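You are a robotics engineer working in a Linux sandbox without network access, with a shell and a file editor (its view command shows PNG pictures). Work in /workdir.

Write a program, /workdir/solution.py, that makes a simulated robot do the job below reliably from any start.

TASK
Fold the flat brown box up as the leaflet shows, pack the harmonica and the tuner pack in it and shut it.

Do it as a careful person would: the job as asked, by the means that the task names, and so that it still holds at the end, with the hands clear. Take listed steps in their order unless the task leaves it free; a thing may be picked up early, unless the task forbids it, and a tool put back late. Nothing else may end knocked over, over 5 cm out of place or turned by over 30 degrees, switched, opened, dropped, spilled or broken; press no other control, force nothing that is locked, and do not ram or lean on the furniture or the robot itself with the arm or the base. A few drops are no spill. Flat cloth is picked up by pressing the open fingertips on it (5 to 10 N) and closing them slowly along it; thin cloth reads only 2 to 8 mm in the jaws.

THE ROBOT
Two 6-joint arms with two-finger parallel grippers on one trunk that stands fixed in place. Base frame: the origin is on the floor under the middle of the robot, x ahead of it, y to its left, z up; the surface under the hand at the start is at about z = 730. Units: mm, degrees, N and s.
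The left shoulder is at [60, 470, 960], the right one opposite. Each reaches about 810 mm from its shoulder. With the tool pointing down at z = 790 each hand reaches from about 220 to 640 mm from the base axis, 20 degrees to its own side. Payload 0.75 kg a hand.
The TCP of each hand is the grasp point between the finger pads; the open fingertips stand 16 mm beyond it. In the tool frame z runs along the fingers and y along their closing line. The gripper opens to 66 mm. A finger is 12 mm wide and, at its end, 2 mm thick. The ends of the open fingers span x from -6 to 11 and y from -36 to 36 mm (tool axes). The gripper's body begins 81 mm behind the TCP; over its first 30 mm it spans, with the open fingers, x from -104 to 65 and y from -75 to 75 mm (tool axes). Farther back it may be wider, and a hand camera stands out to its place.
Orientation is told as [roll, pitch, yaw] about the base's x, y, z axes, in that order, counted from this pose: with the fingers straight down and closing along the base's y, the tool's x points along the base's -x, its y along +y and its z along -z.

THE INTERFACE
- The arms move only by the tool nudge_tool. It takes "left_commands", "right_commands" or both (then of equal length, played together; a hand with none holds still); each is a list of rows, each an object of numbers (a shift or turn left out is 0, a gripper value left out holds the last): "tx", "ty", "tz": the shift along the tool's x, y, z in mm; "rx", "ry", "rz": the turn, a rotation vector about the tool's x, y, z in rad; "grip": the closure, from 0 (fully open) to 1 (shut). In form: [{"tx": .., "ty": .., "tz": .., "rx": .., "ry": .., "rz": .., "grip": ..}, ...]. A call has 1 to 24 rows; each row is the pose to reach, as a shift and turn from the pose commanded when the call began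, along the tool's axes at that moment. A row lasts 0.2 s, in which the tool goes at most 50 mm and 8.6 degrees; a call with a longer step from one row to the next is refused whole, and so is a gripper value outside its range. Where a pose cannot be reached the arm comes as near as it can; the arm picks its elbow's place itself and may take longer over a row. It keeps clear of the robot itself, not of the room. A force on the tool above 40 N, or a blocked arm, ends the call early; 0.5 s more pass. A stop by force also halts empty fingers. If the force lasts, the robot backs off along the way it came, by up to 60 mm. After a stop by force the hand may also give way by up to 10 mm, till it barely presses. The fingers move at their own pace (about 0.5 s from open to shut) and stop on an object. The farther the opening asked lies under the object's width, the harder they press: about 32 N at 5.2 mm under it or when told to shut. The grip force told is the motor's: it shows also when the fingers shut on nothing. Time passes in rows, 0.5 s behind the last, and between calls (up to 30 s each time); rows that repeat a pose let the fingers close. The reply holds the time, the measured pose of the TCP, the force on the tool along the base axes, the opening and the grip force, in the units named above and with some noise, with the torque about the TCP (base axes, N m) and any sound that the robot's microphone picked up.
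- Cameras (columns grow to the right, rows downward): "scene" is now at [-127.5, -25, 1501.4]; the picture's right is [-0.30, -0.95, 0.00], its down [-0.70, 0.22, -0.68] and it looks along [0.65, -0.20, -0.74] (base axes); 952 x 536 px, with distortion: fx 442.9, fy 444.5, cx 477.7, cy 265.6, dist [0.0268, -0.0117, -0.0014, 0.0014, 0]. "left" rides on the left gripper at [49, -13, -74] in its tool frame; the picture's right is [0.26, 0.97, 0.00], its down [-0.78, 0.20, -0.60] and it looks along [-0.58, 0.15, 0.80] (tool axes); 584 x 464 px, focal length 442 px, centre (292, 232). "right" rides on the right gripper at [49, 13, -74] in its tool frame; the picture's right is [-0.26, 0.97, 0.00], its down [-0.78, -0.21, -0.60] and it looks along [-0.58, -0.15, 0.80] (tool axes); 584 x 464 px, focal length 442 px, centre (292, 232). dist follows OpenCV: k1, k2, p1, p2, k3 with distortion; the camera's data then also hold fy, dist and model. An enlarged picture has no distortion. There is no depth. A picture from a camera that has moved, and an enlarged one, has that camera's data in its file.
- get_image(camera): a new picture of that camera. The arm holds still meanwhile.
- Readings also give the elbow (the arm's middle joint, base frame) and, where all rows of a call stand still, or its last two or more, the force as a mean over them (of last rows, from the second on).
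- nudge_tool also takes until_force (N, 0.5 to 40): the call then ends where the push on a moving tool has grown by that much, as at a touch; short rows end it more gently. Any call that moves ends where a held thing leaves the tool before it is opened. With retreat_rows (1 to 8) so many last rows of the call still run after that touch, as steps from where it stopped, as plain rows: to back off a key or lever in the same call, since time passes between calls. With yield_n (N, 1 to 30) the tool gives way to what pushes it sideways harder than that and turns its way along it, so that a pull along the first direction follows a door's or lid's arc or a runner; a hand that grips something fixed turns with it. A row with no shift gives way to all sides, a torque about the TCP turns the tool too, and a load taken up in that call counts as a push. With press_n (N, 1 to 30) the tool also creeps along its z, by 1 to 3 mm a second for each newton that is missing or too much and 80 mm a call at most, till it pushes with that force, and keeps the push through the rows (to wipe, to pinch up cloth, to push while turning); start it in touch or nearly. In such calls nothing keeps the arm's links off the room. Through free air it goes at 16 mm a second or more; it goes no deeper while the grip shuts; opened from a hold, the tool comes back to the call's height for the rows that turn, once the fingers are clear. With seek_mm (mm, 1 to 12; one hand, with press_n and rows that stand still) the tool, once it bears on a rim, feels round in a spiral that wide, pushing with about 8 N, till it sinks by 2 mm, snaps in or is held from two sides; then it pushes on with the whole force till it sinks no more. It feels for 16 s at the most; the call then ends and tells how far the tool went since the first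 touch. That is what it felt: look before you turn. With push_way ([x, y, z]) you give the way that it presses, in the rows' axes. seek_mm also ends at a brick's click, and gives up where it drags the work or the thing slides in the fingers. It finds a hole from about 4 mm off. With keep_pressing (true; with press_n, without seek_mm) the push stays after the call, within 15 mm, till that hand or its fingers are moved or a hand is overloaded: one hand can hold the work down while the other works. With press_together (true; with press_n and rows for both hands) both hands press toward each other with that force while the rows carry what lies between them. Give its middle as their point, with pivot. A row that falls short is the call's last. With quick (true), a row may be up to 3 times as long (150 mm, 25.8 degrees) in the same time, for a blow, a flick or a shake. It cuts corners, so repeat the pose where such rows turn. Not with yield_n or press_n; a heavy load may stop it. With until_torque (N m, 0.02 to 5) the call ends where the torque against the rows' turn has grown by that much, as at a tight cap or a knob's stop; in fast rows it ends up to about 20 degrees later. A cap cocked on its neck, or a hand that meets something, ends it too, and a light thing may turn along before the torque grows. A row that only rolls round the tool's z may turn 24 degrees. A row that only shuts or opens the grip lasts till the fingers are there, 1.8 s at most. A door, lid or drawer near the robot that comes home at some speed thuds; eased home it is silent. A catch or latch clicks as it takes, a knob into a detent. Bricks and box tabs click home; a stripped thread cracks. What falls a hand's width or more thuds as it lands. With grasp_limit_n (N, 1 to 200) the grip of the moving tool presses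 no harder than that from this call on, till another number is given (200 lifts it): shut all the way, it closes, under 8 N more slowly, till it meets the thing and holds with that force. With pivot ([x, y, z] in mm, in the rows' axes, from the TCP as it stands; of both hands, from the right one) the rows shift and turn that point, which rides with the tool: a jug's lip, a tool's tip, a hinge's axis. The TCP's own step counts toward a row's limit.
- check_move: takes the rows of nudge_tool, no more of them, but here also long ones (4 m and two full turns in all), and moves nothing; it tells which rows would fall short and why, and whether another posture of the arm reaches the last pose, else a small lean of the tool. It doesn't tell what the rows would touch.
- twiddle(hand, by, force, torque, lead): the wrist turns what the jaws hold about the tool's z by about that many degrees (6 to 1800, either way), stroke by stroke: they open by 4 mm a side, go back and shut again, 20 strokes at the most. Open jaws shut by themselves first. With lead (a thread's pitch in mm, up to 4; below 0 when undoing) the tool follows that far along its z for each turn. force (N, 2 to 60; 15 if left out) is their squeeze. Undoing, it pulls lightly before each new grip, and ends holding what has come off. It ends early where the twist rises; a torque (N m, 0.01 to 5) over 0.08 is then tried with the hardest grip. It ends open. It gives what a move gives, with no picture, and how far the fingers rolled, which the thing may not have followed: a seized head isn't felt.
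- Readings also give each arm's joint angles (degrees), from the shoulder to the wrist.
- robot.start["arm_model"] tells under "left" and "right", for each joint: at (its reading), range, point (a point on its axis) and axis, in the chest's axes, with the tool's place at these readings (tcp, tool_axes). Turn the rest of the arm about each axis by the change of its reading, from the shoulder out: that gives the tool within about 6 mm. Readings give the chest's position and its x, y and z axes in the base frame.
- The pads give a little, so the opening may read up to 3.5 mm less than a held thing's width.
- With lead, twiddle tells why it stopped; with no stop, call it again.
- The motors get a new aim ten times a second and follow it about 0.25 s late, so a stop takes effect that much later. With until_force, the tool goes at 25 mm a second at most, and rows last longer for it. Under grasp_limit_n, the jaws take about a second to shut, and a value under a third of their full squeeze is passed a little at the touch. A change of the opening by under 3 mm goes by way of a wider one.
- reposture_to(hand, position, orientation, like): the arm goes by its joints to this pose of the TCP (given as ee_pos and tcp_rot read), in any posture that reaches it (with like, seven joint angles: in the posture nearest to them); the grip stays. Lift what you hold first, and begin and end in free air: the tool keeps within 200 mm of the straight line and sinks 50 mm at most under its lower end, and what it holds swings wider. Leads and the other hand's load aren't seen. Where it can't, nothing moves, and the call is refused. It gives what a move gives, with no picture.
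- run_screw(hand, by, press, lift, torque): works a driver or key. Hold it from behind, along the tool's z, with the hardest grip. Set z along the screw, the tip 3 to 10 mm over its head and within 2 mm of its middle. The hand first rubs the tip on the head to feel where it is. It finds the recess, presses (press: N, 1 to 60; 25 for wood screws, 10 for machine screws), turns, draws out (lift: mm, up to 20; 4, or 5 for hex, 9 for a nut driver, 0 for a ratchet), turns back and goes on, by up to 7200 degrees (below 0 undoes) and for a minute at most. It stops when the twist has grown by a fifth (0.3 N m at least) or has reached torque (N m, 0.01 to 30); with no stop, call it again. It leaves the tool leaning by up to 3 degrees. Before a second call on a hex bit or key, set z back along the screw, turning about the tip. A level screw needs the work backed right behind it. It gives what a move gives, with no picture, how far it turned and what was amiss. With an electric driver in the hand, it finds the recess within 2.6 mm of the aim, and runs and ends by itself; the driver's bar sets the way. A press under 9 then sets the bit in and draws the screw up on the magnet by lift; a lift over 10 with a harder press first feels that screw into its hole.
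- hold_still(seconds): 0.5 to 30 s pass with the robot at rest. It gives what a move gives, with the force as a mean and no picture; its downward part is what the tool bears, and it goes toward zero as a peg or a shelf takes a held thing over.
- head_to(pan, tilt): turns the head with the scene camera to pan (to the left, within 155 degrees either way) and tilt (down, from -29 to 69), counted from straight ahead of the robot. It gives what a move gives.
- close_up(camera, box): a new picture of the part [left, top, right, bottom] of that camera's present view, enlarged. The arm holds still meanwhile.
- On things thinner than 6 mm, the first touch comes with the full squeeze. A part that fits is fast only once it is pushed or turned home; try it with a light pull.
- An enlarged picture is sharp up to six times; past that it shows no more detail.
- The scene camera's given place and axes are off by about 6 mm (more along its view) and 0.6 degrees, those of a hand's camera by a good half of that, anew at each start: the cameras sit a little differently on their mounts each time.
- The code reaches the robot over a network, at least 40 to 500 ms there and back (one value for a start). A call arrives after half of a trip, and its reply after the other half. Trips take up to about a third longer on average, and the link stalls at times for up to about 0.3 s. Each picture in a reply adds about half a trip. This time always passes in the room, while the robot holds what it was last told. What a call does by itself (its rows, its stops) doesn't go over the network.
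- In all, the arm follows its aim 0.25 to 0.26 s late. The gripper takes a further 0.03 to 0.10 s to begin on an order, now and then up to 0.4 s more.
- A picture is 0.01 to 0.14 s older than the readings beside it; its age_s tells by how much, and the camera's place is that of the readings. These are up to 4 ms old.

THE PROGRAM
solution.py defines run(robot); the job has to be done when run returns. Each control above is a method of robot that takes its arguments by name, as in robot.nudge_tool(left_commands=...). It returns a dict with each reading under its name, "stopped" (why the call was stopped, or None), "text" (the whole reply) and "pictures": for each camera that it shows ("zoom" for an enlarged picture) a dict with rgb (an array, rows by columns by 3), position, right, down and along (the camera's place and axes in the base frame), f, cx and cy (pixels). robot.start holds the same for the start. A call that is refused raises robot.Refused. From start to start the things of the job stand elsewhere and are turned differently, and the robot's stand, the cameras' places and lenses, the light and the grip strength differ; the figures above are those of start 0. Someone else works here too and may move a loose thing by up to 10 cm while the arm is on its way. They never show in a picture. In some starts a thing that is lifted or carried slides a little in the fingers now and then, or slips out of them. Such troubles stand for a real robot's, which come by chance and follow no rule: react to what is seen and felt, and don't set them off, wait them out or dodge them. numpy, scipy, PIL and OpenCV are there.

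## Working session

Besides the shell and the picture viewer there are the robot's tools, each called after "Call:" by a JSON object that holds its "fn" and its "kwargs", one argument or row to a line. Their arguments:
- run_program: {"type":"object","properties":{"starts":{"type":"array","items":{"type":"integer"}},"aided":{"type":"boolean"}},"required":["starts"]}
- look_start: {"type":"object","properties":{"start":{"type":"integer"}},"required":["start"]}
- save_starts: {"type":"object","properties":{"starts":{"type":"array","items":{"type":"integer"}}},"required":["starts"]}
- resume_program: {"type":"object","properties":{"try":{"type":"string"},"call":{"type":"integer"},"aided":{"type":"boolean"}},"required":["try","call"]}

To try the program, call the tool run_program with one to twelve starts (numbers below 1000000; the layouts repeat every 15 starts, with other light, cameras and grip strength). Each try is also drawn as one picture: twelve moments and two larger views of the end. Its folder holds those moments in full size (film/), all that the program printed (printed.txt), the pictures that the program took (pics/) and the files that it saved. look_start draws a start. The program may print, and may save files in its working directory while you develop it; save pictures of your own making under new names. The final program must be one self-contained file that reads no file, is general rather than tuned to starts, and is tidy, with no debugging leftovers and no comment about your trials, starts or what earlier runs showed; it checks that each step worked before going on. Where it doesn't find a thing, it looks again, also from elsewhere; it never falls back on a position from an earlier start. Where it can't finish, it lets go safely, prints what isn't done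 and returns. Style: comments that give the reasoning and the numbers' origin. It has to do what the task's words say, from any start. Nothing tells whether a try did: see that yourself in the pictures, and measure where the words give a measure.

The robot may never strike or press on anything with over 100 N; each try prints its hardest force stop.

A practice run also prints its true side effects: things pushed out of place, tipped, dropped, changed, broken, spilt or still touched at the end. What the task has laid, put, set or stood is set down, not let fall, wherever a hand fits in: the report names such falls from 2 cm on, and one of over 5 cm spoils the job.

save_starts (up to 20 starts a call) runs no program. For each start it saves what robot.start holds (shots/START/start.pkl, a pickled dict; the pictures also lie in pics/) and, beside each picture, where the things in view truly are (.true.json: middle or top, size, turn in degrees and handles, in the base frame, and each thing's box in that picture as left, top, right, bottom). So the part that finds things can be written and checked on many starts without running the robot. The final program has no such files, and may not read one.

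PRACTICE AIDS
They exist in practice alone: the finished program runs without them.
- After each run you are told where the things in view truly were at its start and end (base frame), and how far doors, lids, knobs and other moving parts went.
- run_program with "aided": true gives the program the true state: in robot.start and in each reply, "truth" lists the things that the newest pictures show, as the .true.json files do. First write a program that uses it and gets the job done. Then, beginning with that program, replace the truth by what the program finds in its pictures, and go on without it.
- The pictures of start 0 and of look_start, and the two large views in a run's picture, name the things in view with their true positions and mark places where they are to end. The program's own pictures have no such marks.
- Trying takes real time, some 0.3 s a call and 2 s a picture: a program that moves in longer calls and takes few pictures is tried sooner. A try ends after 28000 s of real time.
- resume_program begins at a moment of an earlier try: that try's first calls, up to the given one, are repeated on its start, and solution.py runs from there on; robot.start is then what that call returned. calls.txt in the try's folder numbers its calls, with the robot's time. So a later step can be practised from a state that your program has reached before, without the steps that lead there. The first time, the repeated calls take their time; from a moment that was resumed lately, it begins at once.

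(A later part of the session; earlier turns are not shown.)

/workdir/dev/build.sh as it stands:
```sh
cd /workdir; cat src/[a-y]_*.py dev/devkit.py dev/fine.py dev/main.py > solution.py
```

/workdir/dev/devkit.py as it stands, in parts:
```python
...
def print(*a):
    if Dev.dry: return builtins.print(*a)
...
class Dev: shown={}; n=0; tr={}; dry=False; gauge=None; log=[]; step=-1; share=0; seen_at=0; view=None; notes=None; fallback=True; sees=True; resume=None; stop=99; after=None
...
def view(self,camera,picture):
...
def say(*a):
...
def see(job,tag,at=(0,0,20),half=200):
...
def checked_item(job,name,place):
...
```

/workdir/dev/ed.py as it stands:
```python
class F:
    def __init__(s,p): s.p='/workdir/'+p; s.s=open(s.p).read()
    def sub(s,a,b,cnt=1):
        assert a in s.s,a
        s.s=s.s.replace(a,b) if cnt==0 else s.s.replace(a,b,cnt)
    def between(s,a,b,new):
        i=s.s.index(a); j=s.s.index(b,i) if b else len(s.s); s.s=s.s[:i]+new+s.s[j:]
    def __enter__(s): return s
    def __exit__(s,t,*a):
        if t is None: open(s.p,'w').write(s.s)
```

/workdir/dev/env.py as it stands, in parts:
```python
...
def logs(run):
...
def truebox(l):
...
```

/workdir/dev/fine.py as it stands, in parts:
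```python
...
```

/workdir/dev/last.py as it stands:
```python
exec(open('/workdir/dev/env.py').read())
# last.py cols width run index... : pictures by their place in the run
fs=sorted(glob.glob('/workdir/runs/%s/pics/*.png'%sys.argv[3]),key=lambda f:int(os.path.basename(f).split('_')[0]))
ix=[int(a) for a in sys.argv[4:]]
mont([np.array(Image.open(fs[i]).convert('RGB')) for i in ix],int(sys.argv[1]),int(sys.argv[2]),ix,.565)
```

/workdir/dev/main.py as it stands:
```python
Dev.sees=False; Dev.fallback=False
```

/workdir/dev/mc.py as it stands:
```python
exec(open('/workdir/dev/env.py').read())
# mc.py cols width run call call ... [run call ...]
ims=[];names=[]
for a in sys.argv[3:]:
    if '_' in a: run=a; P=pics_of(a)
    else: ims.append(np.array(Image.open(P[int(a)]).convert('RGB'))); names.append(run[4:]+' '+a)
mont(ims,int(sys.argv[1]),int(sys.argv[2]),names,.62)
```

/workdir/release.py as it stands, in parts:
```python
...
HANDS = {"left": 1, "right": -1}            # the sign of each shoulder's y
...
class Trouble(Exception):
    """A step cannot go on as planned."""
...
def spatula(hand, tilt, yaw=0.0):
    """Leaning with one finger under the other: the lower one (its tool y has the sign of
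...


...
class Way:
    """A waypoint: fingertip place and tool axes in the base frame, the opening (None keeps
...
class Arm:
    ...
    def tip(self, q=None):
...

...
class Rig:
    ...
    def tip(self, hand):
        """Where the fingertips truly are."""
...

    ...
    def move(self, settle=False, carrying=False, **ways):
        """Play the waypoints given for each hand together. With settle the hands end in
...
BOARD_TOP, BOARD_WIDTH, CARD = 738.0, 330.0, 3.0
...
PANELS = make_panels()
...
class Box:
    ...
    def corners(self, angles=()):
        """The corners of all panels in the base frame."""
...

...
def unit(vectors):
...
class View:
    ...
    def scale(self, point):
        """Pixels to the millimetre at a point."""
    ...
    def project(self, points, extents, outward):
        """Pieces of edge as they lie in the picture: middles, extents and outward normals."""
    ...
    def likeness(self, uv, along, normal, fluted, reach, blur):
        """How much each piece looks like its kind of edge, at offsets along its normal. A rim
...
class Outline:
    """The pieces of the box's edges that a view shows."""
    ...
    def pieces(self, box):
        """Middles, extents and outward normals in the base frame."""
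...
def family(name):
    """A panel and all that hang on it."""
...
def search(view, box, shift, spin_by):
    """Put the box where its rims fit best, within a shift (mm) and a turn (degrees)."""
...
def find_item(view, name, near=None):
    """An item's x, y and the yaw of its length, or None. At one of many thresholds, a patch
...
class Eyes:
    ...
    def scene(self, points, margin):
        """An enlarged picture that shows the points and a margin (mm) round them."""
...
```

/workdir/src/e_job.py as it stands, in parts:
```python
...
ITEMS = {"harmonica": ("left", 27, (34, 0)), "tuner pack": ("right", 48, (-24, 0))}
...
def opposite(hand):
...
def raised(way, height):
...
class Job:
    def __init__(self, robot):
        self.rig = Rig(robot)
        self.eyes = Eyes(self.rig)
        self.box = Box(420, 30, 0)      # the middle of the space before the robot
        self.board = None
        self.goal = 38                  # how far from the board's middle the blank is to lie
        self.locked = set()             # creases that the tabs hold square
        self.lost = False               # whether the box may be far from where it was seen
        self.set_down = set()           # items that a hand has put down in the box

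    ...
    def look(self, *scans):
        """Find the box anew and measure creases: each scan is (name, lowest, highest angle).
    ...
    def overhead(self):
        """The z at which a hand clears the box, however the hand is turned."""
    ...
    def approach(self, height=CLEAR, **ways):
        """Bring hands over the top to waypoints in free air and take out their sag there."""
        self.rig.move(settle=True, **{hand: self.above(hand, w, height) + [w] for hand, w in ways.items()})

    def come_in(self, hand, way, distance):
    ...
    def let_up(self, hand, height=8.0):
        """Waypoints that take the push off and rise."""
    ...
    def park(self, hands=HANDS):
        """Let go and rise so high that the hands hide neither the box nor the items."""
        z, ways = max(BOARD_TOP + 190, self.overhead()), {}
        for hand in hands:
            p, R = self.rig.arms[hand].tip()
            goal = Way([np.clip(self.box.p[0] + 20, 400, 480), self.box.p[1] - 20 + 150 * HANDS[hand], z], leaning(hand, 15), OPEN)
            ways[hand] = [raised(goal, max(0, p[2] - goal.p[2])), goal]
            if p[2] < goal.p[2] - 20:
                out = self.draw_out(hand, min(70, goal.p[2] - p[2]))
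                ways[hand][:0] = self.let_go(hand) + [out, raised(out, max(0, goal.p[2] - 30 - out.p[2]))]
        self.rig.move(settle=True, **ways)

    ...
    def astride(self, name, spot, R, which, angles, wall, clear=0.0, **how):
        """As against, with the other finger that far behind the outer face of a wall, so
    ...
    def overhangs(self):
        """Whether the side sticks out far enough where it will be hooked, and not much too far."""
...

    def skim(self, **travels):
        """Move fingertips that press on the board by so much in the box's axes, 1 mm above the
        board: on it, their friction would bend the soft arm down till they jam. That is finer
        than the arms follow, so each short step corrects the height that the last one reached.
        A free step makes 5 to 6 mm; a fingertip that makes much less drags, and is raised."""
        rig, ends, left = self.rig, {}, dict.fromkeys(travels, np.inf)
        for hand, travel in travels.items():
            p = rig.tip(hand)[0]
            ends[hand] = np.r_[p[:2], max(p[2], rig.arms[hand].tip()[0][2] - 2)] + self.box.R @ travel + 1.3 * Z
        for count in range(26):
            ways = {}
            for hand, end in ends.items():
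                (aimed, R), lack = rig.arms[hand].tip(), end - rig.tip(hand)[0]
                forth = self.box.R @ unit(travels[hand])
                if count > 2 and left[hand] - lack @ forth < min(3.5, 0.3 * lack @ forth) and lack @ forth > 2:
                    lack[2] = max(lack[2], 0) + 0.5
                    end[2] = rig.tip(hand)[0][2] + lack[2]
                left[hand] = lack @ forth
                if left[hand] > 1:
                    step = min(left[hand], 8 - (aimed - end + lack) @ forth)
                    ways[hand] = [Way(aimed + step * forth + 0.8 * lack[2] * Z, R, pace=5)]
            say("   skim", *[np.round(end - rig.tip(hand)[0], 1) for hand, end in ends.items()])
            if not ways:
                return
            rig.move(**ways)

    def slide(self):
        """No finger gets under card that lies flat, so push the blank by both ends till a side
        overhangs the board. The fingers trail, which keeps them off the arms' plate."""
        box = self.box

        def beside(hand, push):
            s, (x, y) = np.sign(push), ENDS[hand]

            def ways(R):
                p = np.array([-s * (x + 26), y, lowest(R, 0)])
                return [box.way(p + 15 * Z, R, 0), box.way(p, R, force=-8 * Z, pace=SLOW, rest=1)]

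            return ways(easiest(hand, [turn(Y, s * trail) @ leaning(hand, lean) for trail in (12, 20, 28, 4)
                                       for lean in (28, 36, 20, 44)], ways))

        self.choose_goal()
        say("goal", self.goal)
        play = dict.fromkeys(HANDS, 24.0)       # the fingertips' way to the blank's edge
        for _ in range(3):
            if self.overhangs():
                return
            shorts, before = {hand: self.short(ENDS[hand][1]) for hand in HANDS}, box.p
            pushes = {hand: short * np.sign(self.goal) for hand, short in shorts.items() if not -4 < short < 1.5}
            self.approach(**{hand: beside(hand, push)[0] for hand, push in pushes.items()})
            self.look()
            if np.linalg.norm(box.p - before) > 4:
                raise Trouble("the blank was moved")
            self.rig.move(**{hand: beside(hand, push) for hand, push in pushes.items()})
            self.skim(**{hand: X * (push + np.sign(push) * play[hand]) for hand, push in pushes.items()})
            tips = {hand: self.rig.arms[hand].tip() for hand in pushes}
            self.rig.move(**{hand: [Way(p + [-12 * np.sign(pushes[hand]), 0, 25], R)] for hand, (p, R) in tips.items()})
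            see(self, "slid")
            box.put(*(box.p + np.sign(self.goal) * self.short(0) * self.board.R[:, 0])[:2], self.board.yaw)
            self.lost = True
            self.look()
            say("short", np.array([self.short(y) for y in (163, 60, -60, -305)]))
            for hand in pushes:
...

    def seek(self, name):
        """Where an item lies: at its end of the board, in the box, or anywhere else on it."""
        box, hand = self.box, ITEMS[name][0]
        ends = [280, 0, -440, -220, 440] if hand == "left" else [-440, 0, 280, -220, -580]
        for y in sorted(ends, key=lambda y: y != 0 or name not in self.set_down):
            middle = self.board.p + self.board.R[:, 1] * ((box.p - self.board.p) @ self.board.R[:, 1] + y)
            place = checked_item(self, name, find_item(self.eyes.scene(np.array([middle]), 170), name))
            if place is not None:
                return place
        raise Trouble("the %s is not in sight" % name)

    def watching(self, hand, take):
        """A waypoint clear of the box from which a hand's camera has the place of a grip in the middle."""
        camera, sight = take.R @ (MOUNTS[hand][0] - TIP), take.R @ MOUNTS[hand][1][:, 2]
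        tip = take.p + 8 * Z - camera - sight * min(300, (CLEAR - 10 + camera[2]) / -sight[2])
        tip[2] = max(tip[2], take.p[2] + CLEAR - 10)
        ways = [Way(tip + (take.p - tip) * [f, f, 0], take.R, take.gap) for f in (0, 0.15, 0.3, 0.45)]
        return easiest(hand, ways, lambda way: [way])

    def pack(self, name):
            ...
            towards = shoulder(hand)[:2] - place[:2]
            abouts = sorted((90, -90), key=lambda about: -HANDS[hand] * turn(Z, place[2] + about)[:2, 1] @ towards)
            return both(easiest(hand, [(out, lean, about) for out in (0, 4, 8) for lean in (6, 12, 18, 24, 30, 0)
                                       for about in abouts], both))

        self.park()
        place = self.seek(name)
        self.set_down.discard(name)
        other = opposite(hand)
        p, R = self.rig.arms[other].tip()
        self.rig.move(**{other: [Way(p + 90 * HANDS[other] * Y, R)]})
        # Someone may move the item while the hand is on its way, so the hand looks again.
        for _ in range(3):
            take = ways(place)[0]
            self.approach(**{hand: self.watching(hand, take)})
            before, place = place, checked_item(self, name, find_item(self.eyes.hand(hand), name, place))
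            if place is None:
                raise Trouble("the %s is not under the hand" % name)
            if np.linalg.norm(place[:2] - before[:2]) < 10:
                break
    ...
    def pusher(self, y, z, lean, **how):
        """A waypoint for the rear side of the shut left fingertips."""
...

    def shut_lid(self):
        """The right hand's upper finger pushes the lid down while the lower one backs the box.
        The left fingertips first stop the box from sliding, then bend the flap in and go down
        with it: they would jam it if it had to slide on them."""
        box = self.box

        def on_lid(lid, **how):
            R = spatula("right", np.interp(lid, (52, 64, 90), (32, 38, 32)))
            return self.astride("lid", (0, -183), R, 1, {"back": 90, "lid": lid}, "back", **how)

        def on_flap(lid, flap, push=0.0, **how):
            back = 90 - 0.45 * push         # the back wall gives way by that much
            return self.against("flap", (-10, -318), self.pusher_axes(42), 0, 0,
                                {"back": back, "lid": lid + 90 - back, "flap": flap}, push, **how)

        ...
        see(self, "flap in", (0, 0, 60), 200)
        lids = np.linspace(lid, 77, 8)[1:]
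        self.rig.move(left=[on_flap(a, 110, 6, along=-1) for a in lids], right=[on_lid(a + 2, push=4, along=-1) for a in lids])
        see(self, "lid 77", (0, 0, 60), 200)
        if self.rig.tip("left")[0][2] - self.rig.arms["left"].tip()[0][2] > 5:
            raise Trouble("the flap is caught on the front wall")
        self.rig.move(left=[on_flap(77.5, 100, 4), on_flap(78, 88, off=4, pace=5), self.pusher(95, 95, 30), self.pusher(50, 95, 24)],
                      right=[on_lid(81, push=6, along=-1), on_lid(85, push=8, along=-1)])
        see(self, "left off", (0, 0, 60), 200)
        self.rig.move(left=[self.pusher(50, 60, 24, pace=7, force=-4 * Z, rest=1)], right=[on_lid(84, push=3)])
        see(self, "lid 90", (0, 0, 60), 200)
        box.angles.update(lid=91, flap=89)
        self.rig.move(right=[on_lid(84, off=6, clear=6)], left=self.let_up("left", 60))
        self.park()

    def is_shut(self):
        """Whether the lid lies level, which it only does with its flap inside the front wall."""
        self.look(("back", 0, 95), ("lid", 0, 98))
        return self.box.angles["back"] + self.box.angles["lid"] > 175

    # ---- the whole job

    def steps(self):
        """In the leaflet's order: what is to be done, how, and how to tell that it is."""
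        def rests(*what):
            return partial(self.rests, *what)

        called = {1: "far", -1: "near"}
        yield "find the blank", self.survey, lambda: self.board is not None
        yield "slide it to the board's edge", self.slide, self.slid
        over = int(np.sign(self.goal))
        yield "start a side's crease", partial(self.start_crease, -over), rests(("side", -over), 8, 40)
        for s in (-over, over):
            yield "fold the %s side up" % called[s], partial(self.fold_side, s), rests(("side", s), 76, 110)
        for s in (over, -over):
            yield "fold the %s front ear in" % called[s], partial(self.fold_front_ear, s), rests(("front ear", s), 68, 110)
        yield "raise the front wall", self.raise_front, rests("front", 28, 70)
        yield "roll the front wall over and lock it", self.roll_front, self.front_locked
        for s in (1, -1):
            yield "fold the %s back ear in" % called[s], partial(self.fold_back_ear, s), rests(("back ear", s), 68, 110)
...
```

```bash
cd /workdir; cat > /tmp/e.py <<'EOF'
exec(open('/workdir/dev/ed.py').read())
with F('src/e_job.py') as f:
    f.between("    def skim(self","    def slide(self)",'''    def skim(self, height=1.3, **travels):
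        """Move fingertips that press on the board by so much in the box's axes, just above the
        board: on it, their friction would bend the soft arm down till they jam. That is finer
        than the arms follow, so each short step corrects the height that the last one reached.
        A free fingertip lags by 7 mm at most; one that lags more drags, and is raised."""
        rig, ends = self.rig, {}
        for hand, travel in travels.items():
            p = rig.tip(hand)[0]
            ends[hand] = np.r_[p[:2], max(p[2], rig.arms[hand].tip()[0][2] - 2) + height] + self.box.R @ travel
        for _ in range(26):
            ways = {}
            for hand, end in ends.items():
                (aimed, R), p, forth = rig.arms[hand].tip(), rig.tip(hand)[0], self.box.R @ unit(travels[hand])
                left, lag = (end - p) @ forth, (aimed - p) @ forth
                if lag > 9:
                    end[2] = max(end[2], p[2] + 0.6)
                if left > 1:
                    rise = 0.8 * (end - p)[2] + (lag > 9)
                    ways[hand] = [Way(aimed + min(left, 6, 13 - lag) * forth + rise * Z, R, pace=5)]
            say("   skim", *[np.round(np.r_[end - rig.tip(hand)[0], (rig.arms[hand].tip()[0] - rig.tip(hand)[0])[[0, 2]]], 1) for hand, end in ends.items()])
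            if not ways:
                return
            rig.move(**ways)

''')
    f.sub('''        for _ in range(3):
            if self.overhangs():''','''        for height in (1.3, 0.9, 0.5):          # lower, in case a fingertip passed over the card
            if self.overhangs():''')
    f.sub("self.skim(**{hand: X","self.skim(height, **{hand: X")
EOF
python3 /tmp/e.py; cat dev/env.py | cut -c1-220; python3 dev/mc.py 2 700 065_start30 339 348 357 360
```

```text
import sys,glob,json,pickle,time,os
exec(''.join(open(f).read() for f in sorted(glob.glob('/workdir/src/[a-y]_*.py'))))
np.set_printoptions(precision=2,suppress=True,linewidth=170)
from PIL import Image
def pic(path):
    d=json.load(open(path[:-3]+'json')); d['rgb']=np.array(Image.open(path).convert('RGB')); return d
def draw(view,uv,found=None,ok=None,fl=None,im=None,s=1):
    im=view.rgb.astype(np.uint8).copy() if im is None else im
    if s!=1 and im.shape[0]==view.rgb.shape[0]: im=cv2.resize(im,None,fx=s,fy=s,interpolation=cv2.INTER_CUBIC)
    for i,q in enumerate(uv):
        c=(255,0,0) if ok is not None and not ok[i] else (0,255,255) if fl is not None and fl[i] else (0,255,0)
        if np.abs(q).max()<5000: cv2.circle(im,tuple(int(v) for v in (q+.5)*s),2,c,-1)
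    return im
def note(*a): pass
def pics_of(run):
    run='/workdir/runs/'+run
    calls=[int(l.split()[0]) for l in open(run+'/calls.txt') if l.split() and l.split()[-1] in('close_up','get_image')]
    fs=sorted((f for f in glob.glob(run+'/pics/*.png') if not os.path.basename(f).startswith('000_')),key=lambda f:int(os.path.basename(f).split('_')[0]))
    return dict(zip(calls[-len(fs):],fs))
def logs(run):
    P=pics_of(run); B=Box(0,0,0); B.__dict__.update(pickle.load(open(sorted(glob.glob('/workdir/runs/'+run+'/state_*'))[-1],'rb'))['job']['board'])
    for l in pickle.load(open('/workdir/runs/'+run+'/log.pkl','rb')):
        if l['n'] not in P: continue
        v=View(l['camera'],dict(l['raw'],rgb=np.array(Image.open(P[l['n']]).convert('RGB'))),l['arms'],B); v.pose=l['pose']; l['view']=v; l['run']=run
        yield l
def mont(ims,cols,w,names=None,ar=.565):
    out=[]
    for i,im in enumerate(ims):
        h=int(w*ar); s=min(w/im.shape[1],h/im.shape[0]); im=cv2.resize(im,None,fx=s,fy=s,interpolation=cv2.INTER_AREA if s<1 else cv2.INTER_CUBIC)
        c=np.zeros((h,w,3),np.uint8); c[:min(h,im.shape[0]),:min(w,im.shape[1])]=im[:h,:w]
        if names: cv2.putText(c,str(names[i]),(4,16),0,0.55,(255,255,0),2)
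        out.append(c)
    while len(out)%cols: out.append(np.zeros_like(out[0]))
    Image.fromarray(np.vstack([np.hstack(out[i:i+cols]) for i in range(0,len(out),cols)])).save('/workdir/pics/m.png')
def truebox(l):
    b=Box(*l['after'][0][:2],l['after'][1]); b.angles.update(l['after'][2]); b.angles.update({n:t['now'] for n,t in l['truth'].items() if 'now' in t})
    if 'floor' in l['truth']:
        c=np.array(l['truth']['floor']['centre'][:2])+l['gauge'][:2]
        if np.abs(c-b.p[:2]).max()>2.2: b.put(*c,l['truth']['floor']['yaw']%360-180+l['gauge'][2])
    return b
def short(k): return k if isinstance(k,str) else k[0].replace('front ','f').replace('back ','b')+'+-'[k[1]<0]
```

View /workdir/pics/m.png

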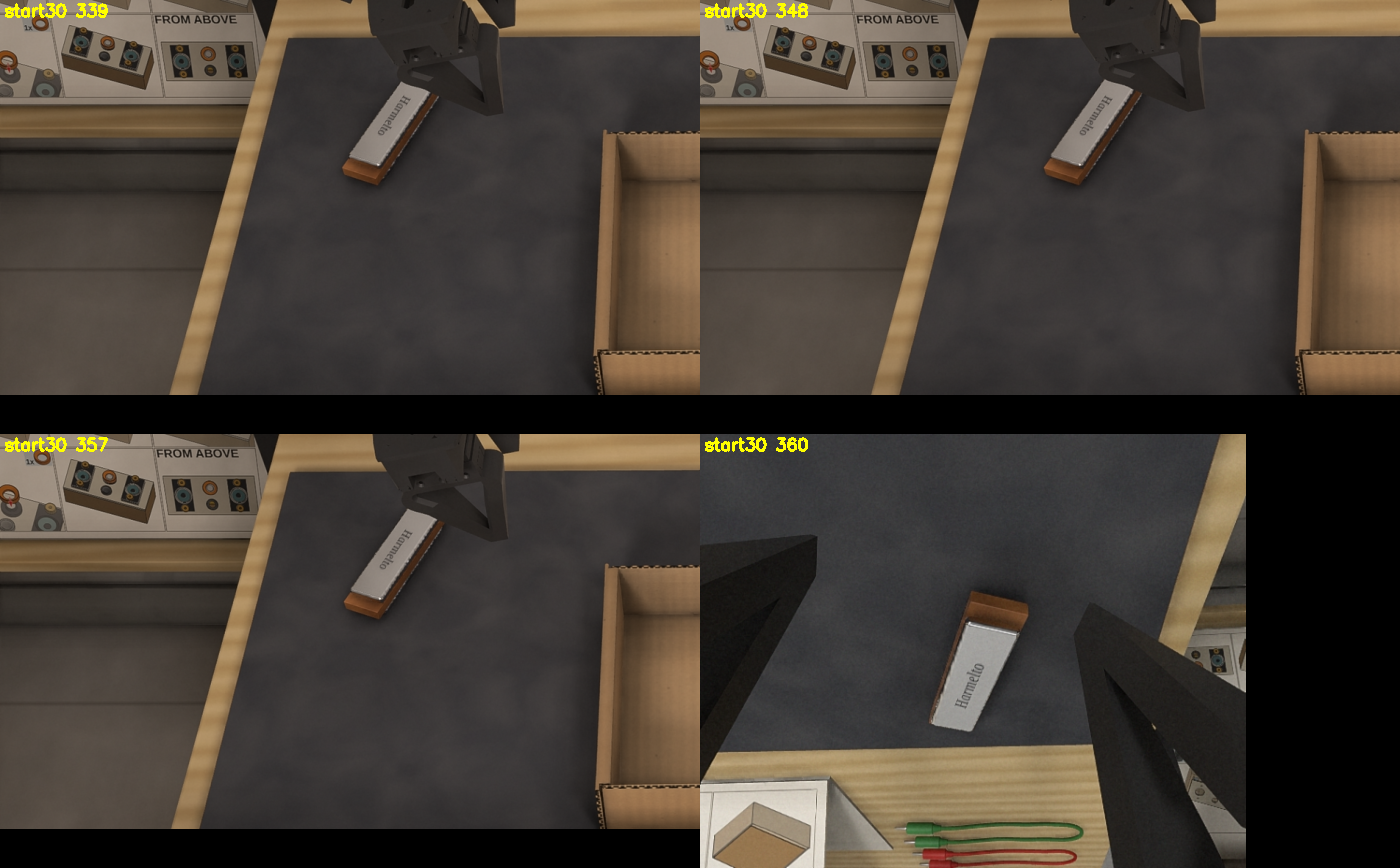

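```bash
cd /workdir; cat > /tmp/e.py <<'EOF'
exec(open('/workdir/dev/ed.py').read())
with F('src/e_job.py') as f:
    f.sub('''        """Let go and rise so high that the hands hide neither the box nor the items."""
        z, ways = max(BOARD_TOP + 190, self.overhead()), {}''','''        """Let go and rise to where the head's camera has the hands beyond the board."""
        x, z, ways = np.clip((self.board or self.box).p[0] + 10, 400, 490), max(BOARD_TOP + 190, self.overhead()), {}''')
    f.sub("goal = Way([np.clip(self.box.p[0] + 20, 400, 480), self.box.p[1]","goal = Way([x, self.box.p[1]")
    f.between("    def seek(self","    def watching(",'''    def step_aside(self, hand, distance):
        """A waypoint that much farther to the hand's own side."""
        p, R = self.rig.arms[hand].tip()
        return Way(p + distance * HANDS[hand] * Y, R)

    def seek(self, name):
        """Where an item lies: at its end of the board, in the box, or anywhere else on it.
        If it is not seen, the parked hands, which may hide it, make way for a second look."""
        box, board = self.box, self.board
        ends = [280, 0, -440, -220, 440] if ITEMS[name][0] == "left" else [-440, 0, 280, -220, -580]
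        for _ in range(2):
            for y in sorted(ends, key=lambda y: y != 0 or name not in self.set_down):
                middle = board.p + board.R[:, 1] * ((box.p - board.p) @ board.R[:, 1] + y)
                place = checked_item(self, name, find_item(self.eyes.scene(np.array([middle]), 170), name))
                if place is not None:
                    return place
            self.rig.move(**{hand: [self.step_aside(hand, 90)] for hand in HANDS})
        raise Trouble("the %s is not in sight" % name)

''')
    f.sub('''        other = opposite(hand)
        p, R = self.rig.arms[other].tip()
        self.rig.move(**{other: [Way(p + 90 * HANDS[other] * Y, R)]})
''','''        self.rig.move(**{opposite(hand): [self.step_aside(opposite(hand), 90)]})
''')
EOF
python3 /tmp/e.py; cat > dev/s3.py <<'EOF'
exec(open('/workdir/dev/env.py').read())
def sup(view,box,back,lid,names):
    box.angles.update(back=back,lid=lid); scale=view.scale(box.p)
    o=Outline(box,view); v=view.likeness(*view.project(*o.pieces(box)),o.fluted,2*scale,.8*scale)[1].max(1)
    m=np.isin(o.panel,[k for k,n in enumerate(PANELS) if n in names])
    return ((v>.24)-.45)@(1+o.fluted), (((v>.24)-.45)*(1+o.fluted))[m].sum(), m.sum()
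for run in sys.argv[1:]:
    for l in logs(run):
        if l['kind']=='look' and l['step']==19 and l['scans'][0][0]=='back':
            b=truebox(l); tb,tl=b.angles['back'],b.angles['lid']; fam=family('lid')
            o=' '.join('%d:%.0f/%.0f/%d'%(a,*sup(l['view'],b,tb,a,fam)) for a in (11,30,50,65,72,78,84,88,91,94))
            print(run,l['n'],'true %.0f %.0f'%(tb,tl),'T:%.0f/%.0f/%d'%sup(l['view'],b,tb,tl,fam),'|',o)
EOF
python3 dev/s3.py 065_start35 065_start30 065_start31 065_start32 044_start16 044_start20 052_start23; python3 dev/mc.py 2 700 065_start35 231 263
```

```text
065_start35 231 true 88 94 T:89/9/17 | 11:98/20/36 30:82/9/17 50:77/9/17 65:78/9/17 72:91/17/31 78:80/9/17 84:76/9/17 88:76/9/17 91:89/9/17 94:89/9/17
065_start35 233 true 88 94 T:50/9/17 | 11:71/20/36 30:61/9/17 50:66/9/17 65:67/9/17 72:80/17/31 78:67/9/17 84:61/9/17 88:57/9/17 91:50/9/17 94:50/9/17
065_start35 245 true 88 91 T:52/9/16 | 11:66/19/34 30:63/9/16 50:67/9/16 65:69/9/16 72:69/9/16 78:67/9/16 84:63/9/16 88:60/9/16 91:52/9/16 94:50/9/16
065_start35 257 true 87 88 T:44/8/15 | 11:55/19/34 30:50/8/15 50:54/8/15 65:57/8/15 72:57/8/15 78:55/8/15 84:50/8/15 88:44/8/15 91:36/8/15 94:33/8/15
065_start35 269 true 88 93 T:59/8/15 | 11:74/17/31 30:65/8/15 50:68/8/15 65:69/8/15 72:81/15/27 78:69/8/15 84:63/8/15 88:62/8/15 91:59/8/15 94:59/8/15
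065_start30 402 true 88 94 T:102/17/30 | 11:91/7/74 30:75/-3/50 50:66/-7/58 65:72/-5/58 72:82/5/74 78:74/-1/57 84:76/4/55 88:89/16/53 91:114/29/52 94:104/18/33
065_start31 214 true 88 94 T:87/17/30 | 11:78/9/67 30:61/-1/45 50:54/-4/52 65:64/3/73 72:67/5/74 78:58/-1/57 84:62/4/55 88:72/15/53 91:99/29/52 94:89/19/34
065_start32 246 true 88 94 T:99/12/22 | 11:93/10/27 30:84/7/26 50:91/14/37 65:75/16/45 72:94/17/51 78:77/5/44 84:74/4/55 88:94/18/53 91:115/29/52 94:100/13/24
044_start16 215 true 86 78 T:100/32/58 | 11:63/5/75 30:61/-2/50 50:63/-5/57 65:65/-3/60 72:71/3/59 78:100/32/58 84:78/10/55 88:66/4/53 91:59/2/52 94:50/-0/52
044_start16 229 true 86 78 T:106/32/58 | 11:71/8/71 30:69/-1/47 50:72/-1/54 65:69/-3/60 72:76/4/59 78:106/32/58 84:84/10/55 88:72/4/53 91:64/2/52 94:56/-0/52
044_start16 243 true 88 95 T:99/13/23 | 11:92/7/49 30:78/-0/43 50:71/-3/49 65:79/3/73 72:83/6/74 78:73/-2/58 84:74/3/55 88:89/15/53 91:115/29/52 94:99/13/24
044_start20 201 true 50 44 T:110/24/49 | 11:59/-27/54 30:64/-21/47 50:68/-17/49 65:53/-11/24 72:56/-6/18 78:54/-6/18 84:52/-6/18 88:51/-6/18 91:50/-6/18 94:50/-6/18
044_start20 215 true 51 46 T:109/24/49 | 11:59/-25/51 30:61/-22/47 50:72/-14/49 65:57/-11/23 72:59/-6/17 78:58/-6/17 84:56/-6/17 88:55/-6/17 91:54/-6/17 94:54/-6/17
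044_start20 229 true 88 95 T:89/9/16 | 11:76/3/34 30:82/9/16 50:77/9/16 65:79/9/16 72:90/16/29 78:80/9/16 84:76/9/16 88:76/9/16 91:89/9/16 94:89/9/16
052_start23 212 true 51 49 T:110/17/44 | 11:56/-24/49 30:58/-23/48 50:104/12/31 65:88/6/24 72:85/6/24 78:82/6/24 84:80/6/24 88:79/6/24 91:82/10/19 94:82/10/19
052_start23 225 true 52 52 T:102/15/27 | 11:50/-24/49 30:54/-21/48 50:95/8/29 65:83/6/24 72:79/6/24 78:77/6/24 84:75/6/24 88:74/6/24 91:77/10/19 94:77/10/19
052_start23 238 true 52 53 T:96/14/24 | 11:44/-24/49 30:47/-22/48 50:87/7/26 65:80/5/22 72:77/5/22 78:74/5/22 84:72/5/22 88:71/5/22 91:75/9/17 94:74/9/17
052_start23 251 true 52 52 T:105/16/25 | 11:55/-24/49 30:56/-23/48 50:97/7/26 65:83/5/22 72:80/5/22 78:78/5/22 84:76/5/22 88:77/7/22 91:74/7/22 94:76/9/17
```

View /workdir/pics/m.png

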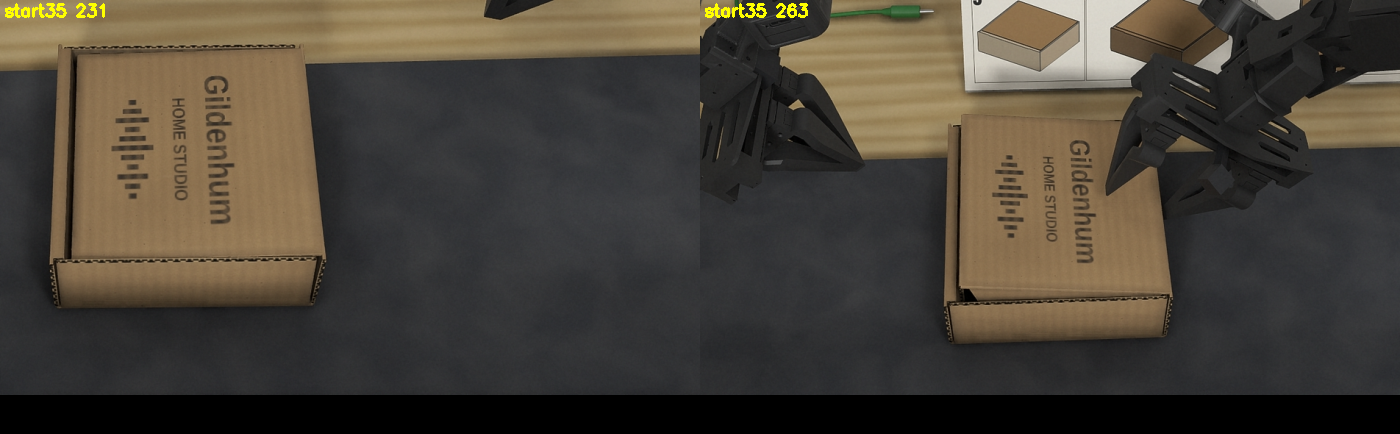

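```bash
cd /workdir; cat > /tmp/e.py <<'EOF'
exec(open('/workdir/dev/ed.py').read())
with F('src/e_job.py') as f:
    f.sub("""        self.set_down = set() ""","""        self.level = False              # whether the lid was felt to go down level
        self.set_down = set() """)
    f.sub('''    def shut_lid(self):
        """The right''','''    def on_lid(self, lid, **how):
        """A waypoint for the right hand astride the lid's crease."""
        R = spatula("right", np.interp(lid, (52, 64, 90), (32, 38, 32)))
        return self.astride("lid", (0, -183), R, 1, {"back": 90, "lid": lid}, "back", **how)

    def tuck_flap(self):
        """The right''')
    f.between('''        box = self.box

        def on_lid(''','''        def on_flap(''','''        box, on_lid = self.box, self.on_lid

''')
    f.between('''        see(self, "left off"''','''    # ---- the whole job''','''        see(self, "left off", (0, 0, 60), 200)

    def shut_lid(self):
        """Tuck the flap in, unless it is, and press the lid down. A fingertip gets to the height
        of the walls only if the flap is inside them; on a caught one it stays 30 mm higher."""
        ajar = self.box.angles["lid"] < 85
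        if ajar:
            self.tuck_flap()
        else:
            self.approach(left=self.pusher(50, 95, 24))
        self.rig.move(left=[self.pusher(50, 60, 24, pace=7, force=-4 * Z, rest=1)], right=[self.on_lid(84, push=3)] * ajar)
        see(self, "lid 90", (0, 0, 60), 200)
        self.level = self.rig.tip("left")[0][2] < BOARD_TOP + 68
        self.box.angles.update(back=88, lid=91, flap=89)
        self.rig.move(left=self.let_up("left", 60), right=[self.on_lid(84, off=6, clear=6)] * ajar)
        self.park()

    def is_shut(self):
        """Whether the lid went down level and has stayed over the items. If not, measure where it is."""
        view = self.eyes.scene(self.box.corners(), 40)
        if any(find_item(view, name, self.box.p) is not None for name in ITEMS):
            self.level = False
            self.box.angles.update(flap=50)
            self.look(("back", 0, 95), ("lid", 0, 70))
        elif not self.level:
            self.box.angles.update(back=87, lid=80, flap=89)
            self.look(("lid", 72, 98))
        say("level", self.level, Dev.tr.get("lid", [0, {}])[1].get("now"))
        return self.level

''')
with F('src/b_motion.py') as f:
    f.sub("for hand, w in ways.items()}\n        rows = [{","for hand, w in ways.items() if w}\n        rows = [{")
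EOF
python3 /tmp/e.py; echo "Dev.resume=('065_start33',10); once(); Dev.stop=11; fine((-90,-90,30),110,1)" > dev/main.py; sh dev/build.sh
```

```text
(no output)
```

Call:
{"fn": "resume_program", "kwargs": {
  "try": "065_start33",
  "call": 149,
  "aided": true
}}

```text
start 33: the program ran to its end; ended at 327 s after 71 calls; force stops 0; side effects: gear box front is still touched; gear box inner is still touched; picture: runs/066_start33/film.png
truly, at the start (base frame, mm): flat brown box middle [456.0, 15.0, 739.0], turned -179.0 degrees; harmonica middle [407.0, 301.0, 748.0], turned 162.0 degrees; flat brown box inside top [456.0, 13.0, 741.0], turned -179.0 degrees; tuner pack middle [517.0, -376.0, 749.0], turned -168.0 degrees; flat brown box right front ear middle [342.0, 121.0, 739.0], turned to -0.0 degrees (shut 90.0, open 0.0); flat brown box right side middle [343.0, 13.0, 739.0], turned to -0.0 degrees (shut 90.0, open 0.0); flat brown box right back ear middle [345.0, -94.0, 739.0], turned to 0.0 degrees (shut 90.0, open 0.0); flat brown box front wall middle [455.0, 123.0, 739.0], turned to -0.0 degrees (shut 90.0, open 0.0); flat brown box wall top middle [454.0, 153.0, 739.0], turned to -0.0 degrees (shut 90.0, open 0.0); flat brown box inner wall middle [454.0, 182.0, 739.0], turned to -0.0 degrees (shut 90.0, open 0.0); flat brown box right lid wing middle [356.0, -201.0, 739.0], turned to 0.0 degrees (shut 90.0, open 0.0); flat brown box back wall middle [458.0, -94.0, 739.0], turned to -0.0 degrees (shut 90.0, open 0.0); black work board middle [457.0, -63.0, 734.0], turned -89.0 degrees; flat brown box lid middle [459.0, -197.0, 739.0], turned to 0.0 degrees (shut 90.0, open 0.0); flat brown box left front ear middle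 [568.0, 123.0, 739.0], turned to -0.0 degrees (shut 90.0, open 0.0); flat brown box left side middle [569.0, 16.0, 739.0], turned to -0.0 degrees (shut 90.0, open 0.0)
truly, at the end (base frame, mm): flat brown box middle [430.0, 20.0, 740.0], turned 177.0 degrees; harmonica middle [407.0, 301.0, 748.0], turned 162.0 degrees; flat brown box inside top [430.0, 19.0, 741.0], turned 177.0 degrees; tuner pack middle [517.0, -376.0, 749.0], turned -168.0 degrees; flat brown box right front ear middle [378.0, 101.0, 765.0], turned to 89.6 degrees (shut 90.0, open 0.0); flat brown box inner wall middle [434.0, 95.0, 767.0], turned to 96.8 degrees (shut 90.0, open 0.0); flat brown box front wall middle [434.0, 102.0, 766.0], turned to 90.0 degrees (shut 90.0, open 0.0); flat brown box wall top middle [434.0, 98.0, 793.0], turned to 83.7 degrees (shut 90.0, open 0.0); flat brown box right side middle [344.0, 25.0, 767.0], turned to 91.4 degrees (shut 90.0, open 0.0); flat brown box left front ear middle [491.0, 96.0, 766.0], turned to 89.6 degrees (shut 90.0, open 0.0); flat brown box right back ear middle [370.0, -56.0, 766.0], turned to 88.3 degrees (shut 90.0, open 0.0); flat brown box left side middle [516.0, 16.0, 767.0], turned to 90.7 degrees (shut 90.0, open 0.0); flat brown box back wall middle [425.0, -88.0, 740.0], turned to -0.6 degrees (shut 90.0, open 0.0); flat brown box right lid wing middle [317.0, -189.0, 740.0], turned to 0.1 degrees (shut 90.0, open 0.0); black work board middle [457.0, -63.0, 734.0], turned -89.0 degrees; flat brown box left back ear middle [483.0, -62.0, 766.0], turned to 87.3 degrees (shut 90.0, open 0.0)
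truly, parts that move: flat brown box right front ear turns from 90 (shut) to 0 (open) degrees: -0 at the start, -14.7 to 159.4 on the way, 89.6 at the end; flat brown box right side turns from 90 (shut) to 0 (open) degrees: -0 at the start, -0 to 141.8 on the way, 91.4 at the end; flat brown box right back ear turns from 90 (shut) to 0 (open) degrees: 0 at the start, -14.7 to 157.6 on the way, 88.3 at the end; flat brown box front wall turns from 90 (shut) to 0 (open) degrees: -0 at the start, -0 to 90.7 on the way, 90 at the end; flat brown box wall top turns from 90 (shut) to 0 (open) degrees: -0 at the start, -0 to 97.8 on the way, 83.7 at the end; flat brown box inner wall turns from 90 (shut) to 0 (open) degrees: -0 at the start, -0 to 101.4 on the way, 96.8 at the end; flat brown box right lid wing turns from 90 (shut) to 0 (open) degrees: 0 at the start, 0 to 0.1 on the way, 0.1 at the end; flat brown box back wall turns from 90 (shut) to 0 (open) degrees: -0 at the start, -0.9 to 12.4 on the way, -0.6 at the end
```

```bash
cd /workdir; cut -c1-200 runs/066*/log.txt | sed 's/L\[[^R]*R\[/R[/' | head -48; python3 dev/last.py 4 400 066_start33 0 1 2 3 4 6 8 9 12 13 14 16
```

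```text
== 10 fold the near back ear in: call 151 t 280
  156 r{bear-: -25, side-: 89}: R[-93 -111  20] e[0 2 2] F[0 0 2] g36 | [0.3 0.5 0.2] 0 
  158 r{bear-: -7, side-: 89}: R[-73 -120  19] e[3 -1 1] F[-3 -2 2] g36 | [0.3 0.5 0.2] 0 
  160 r{bear-: 11, side-: 89}: R[-63 -119  18] e[1 1 0] F[-4 -2 1] g36 | [0.3 0.5 0.1] 0 bear- 13
  162 r{bear-: 29, side-: 89}: R[-53 -116  18] e[-1 1 0] F[-4 -2 2] g36 | [0.3 0.5 0.1] 0 bear- 27
  164 r{bear-: 46, side-: 89}: R[-43 -110  18] e[-1 1 -1] F[-4 -2 2] g36 | [0.3 0.5 0.1] 0 bear- 45
  166 r{bear-: 64, side-: 89}: R[-34 -102  18] e[-1 -1 -1] F[-3 -3 1] g36 | [0.3 0.5 0.1] 0 bear- 62
  168 r{bear-: 82, side-: 89}: R[-28 -90 18] e[0 0 -1] F[-3 -4 2] g36 | [0.3 0.5 0.1] 0 bear- 81
  170 r{bear-: 100, side-: 89}: R[-28 -77 19] e[-1 1 0] F[-3 -4 2] g36 | [0.3 0.5 0.1] 0 bear- 99
  172 r{bear-: 72, side-: 89}: R[-28 -97 20] e[3 0 1] F[3 3 -2] g36 | [0.3 0.5 0.1] 0 bear- 71
  174 r{bear-: 45, side-: 89}: R[-44 -114  21] e[3 1 3] F[3 3 -3] g36 | [0.3 0.5 0.1] 0 bear- 48
  176 r{}: R[-41 -146  22] e[5 0 4] F[3 2 -3] g36 | [0.3 0.5 0.1] 0 
  178 r{}: R[-90 -143  30] e[3 0 4] F[3 2 -3] g66 | [0.3 0.5 0.1] 0 
  180 r{bear-: 42, side-: 95}: R[-92 -125  27] e[2 -2 2] F[-3 -2 2] g44 | [0.3 0.5 0.1] 0 
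  182 r{bear-: 50, side-: 95}: R[-77 -112  25] e[2 -2 1] F[-2 -3 2] g43 | [0.3 0.5 0.1] 0 bear- 51
  184 r{bear-: 60, side-: 95}: R[-74 -106  25] e[2 -1 1] F[-2 -2 2] g49 | [0.3 0.5 0.1] 0 bear- 60
  186 r{bear-: 70, side-: 95}: R[-72 -99 23] e[2 -1 0] F[-2 -2 2] g53 | [0.3 0.5 0.1] 0 bear- 69
  188 r{bear-: 80, side-: 95}: R[-71 -92 24] e[1 -1 1] F[-3 -3 2] g56 | [0.3 0.5 0.1] 0 bear- 78
  190 r{bear-: 90, side-: 95}: R[-68 -85 23] e[2 -1 0] F[-3 -3 1] g56 | [0.3 0.5 0.1] 0 bear- 86
  192 r{bear-: 100, side-: 95}: R[-65 -78 24] e[2 -1 1] F[-2 -3 1] g50 | [0.3 0.5 0.1] 0 bear- 95
  194 r{bear-: 110, side-: 95}: R[-67 -71 23] e[-3 -1 -1] F[-3 -4 1] g44 | [ 0.3  0.5 -0.3] 0 bear- 105
  196 r{bear-: 120, side-: 95}: R[-67 -63 22] e[-2 -1 -2] F[-3 -4 2] g41 | [ 0.3 -0.5 -0.5] 0 bear- 115
  198 r{bear-: 130, side-: 95}: R[-68 -57 22] e[-1 -1 -2] F[-4 -3 1] g37 | [-0.7 -0.5 -0.7] 0 bear- 125
  200 r{bear-: 140, side-: 95}: R[-71 -51 22] e[-1 -2 -2] F[-3 -4 3] g31 | [-0.7 -0.5 -1. ] 0 bear- 137
  202 r{bear-: 150, side-: 95}: R[-72 -46 24] e[1 -1 -1] F[-2 -4 1] g26 | [-1.7 -1.5 -1.3] 0 side- 91, bear- 147
  204 r{bear-: 160, side-: 95}: R[-75 -42 24] e[1 -2 -1] F[0 -2 1] g19 | [-1.7 -1.5 -1.6] 0 bear- 158
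  206 ear held: R[-75 -42 24] e[1 -1 -1] F[-1 -2 2] g19 | [-1.7 -1.5 -1.6] 0 
  208 r{bear-: 140, side-: 95}: R[-68 -50 26] e[2 0 2] F[2 3 -3] g32 | [-1.7 -1.5 -1.6] 0 bear- 137
  210 r{bear-: 120, side-: 95}: R[-64 -62 26] e[2 0 2] F[3 3 -2] g41 | [-1.7 -1.5 -1.6] 0 bear- 116
  212 r{bear-: 100, side-: 95}: R[-62 -76 25] e[2 1 2] F[2 3 -2] g44 | [-1.7 -1.5 -1.6] 0 bear- 97
  214 r{bear-: 86, side-: 95}: R[-66 -86 25] e[2 1 2] F[3 3 -3] g49 | [-1.7 -1.5 -1.7] 0 bear- 88
  216 r{bear-: 85, side-: 95}: R[-68 -93 26] e[3 1 2] F[3 3 -2] g53 | [-1.7 -1.5 -1.7] 0 
  218 r{}: R[-68 -95 79] e[3 -2 1] F[0 0 -2] g53 | [-1.7 -1.5 -1.6] 0 
 220 look 0.86 moved [2.3 2.7] err [ 0.8  1.  -0. ] bear-=87 |  
The box is folded, packed and shut.
```

View /workdir/pics/m.png

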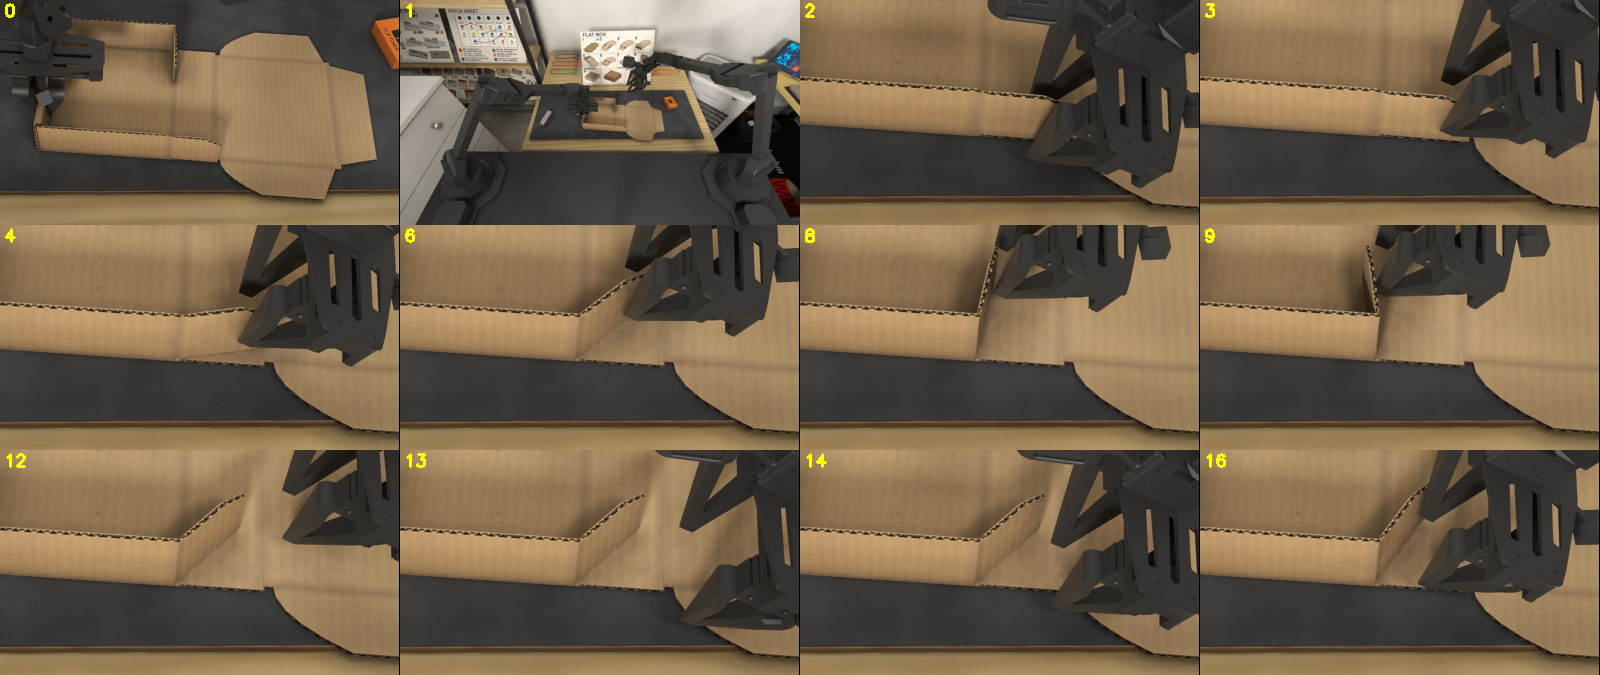

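```bash
cd /workdir; cat > dev/brief.py <<'EOF'
import sys,re,glob
for run in sys.argv[1:]:
  for d in sorted(glob.glob('/workdir/runs/'+run+'*')):
    print('####',d.split('/')[-1]); step=''
    for l in open(d+'/log.txt'):
        l=l.rstrip()
        if l.startswith('=='): step=l.split()[1]+'@'+l.split()[-3]; continue
        if 'skim' in l or 'goal' in l or l.startswith('blank') or re.match('agreed (1|0.9)',l) or l.startswith('calibrated') or l.startswith('level True 9'): continue
        if 'WRONG' in l:
            a,b=l.split('| WRONG'); b=[w for w in re.findall(r'\S+ -?\d+/-?\d+',b) if not (('ear' in w and abs(eval(w.split()[1].replace('/','-(')+')'))<22))]
            l=a+('| WRONG '+' '.join(b) if b else '')
        m=re.match(r' \d+ look (\S+) moved \[\s*(\S+)\s+(\S+?)\s*\]',l)
        if m and float(m.group(1))>.55 and 'WRONG' not in l and (max(abs(float(m.group(2))),abs(float(m.group(3))))<9 or step[:2] in('1@','11')): continue
        m=re.search(r'item .* err \[\s*(\S+)\s+(\S+)\s+(\S+?)\s*\]',l)
        if m and max(abs(float(x)) for x in m.groups())<6.5: continue
        if 'heard: click, click' in l: continue
        if l.startswith('Trouble: stopped'): continue
        l=re.sub(r'np.float64','',l); l=re.sub(r'\(the readings.*','',l); l=re.sub(r' in box .*','',l); l=re.sub(r'; the commanded.*','',l)
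        print(step,l[:190])
EOF
echo "Dev.sees=False; Dev.fallback=False" > dev/main.py; sh dev/build.sh
```

```text
(no output)
```

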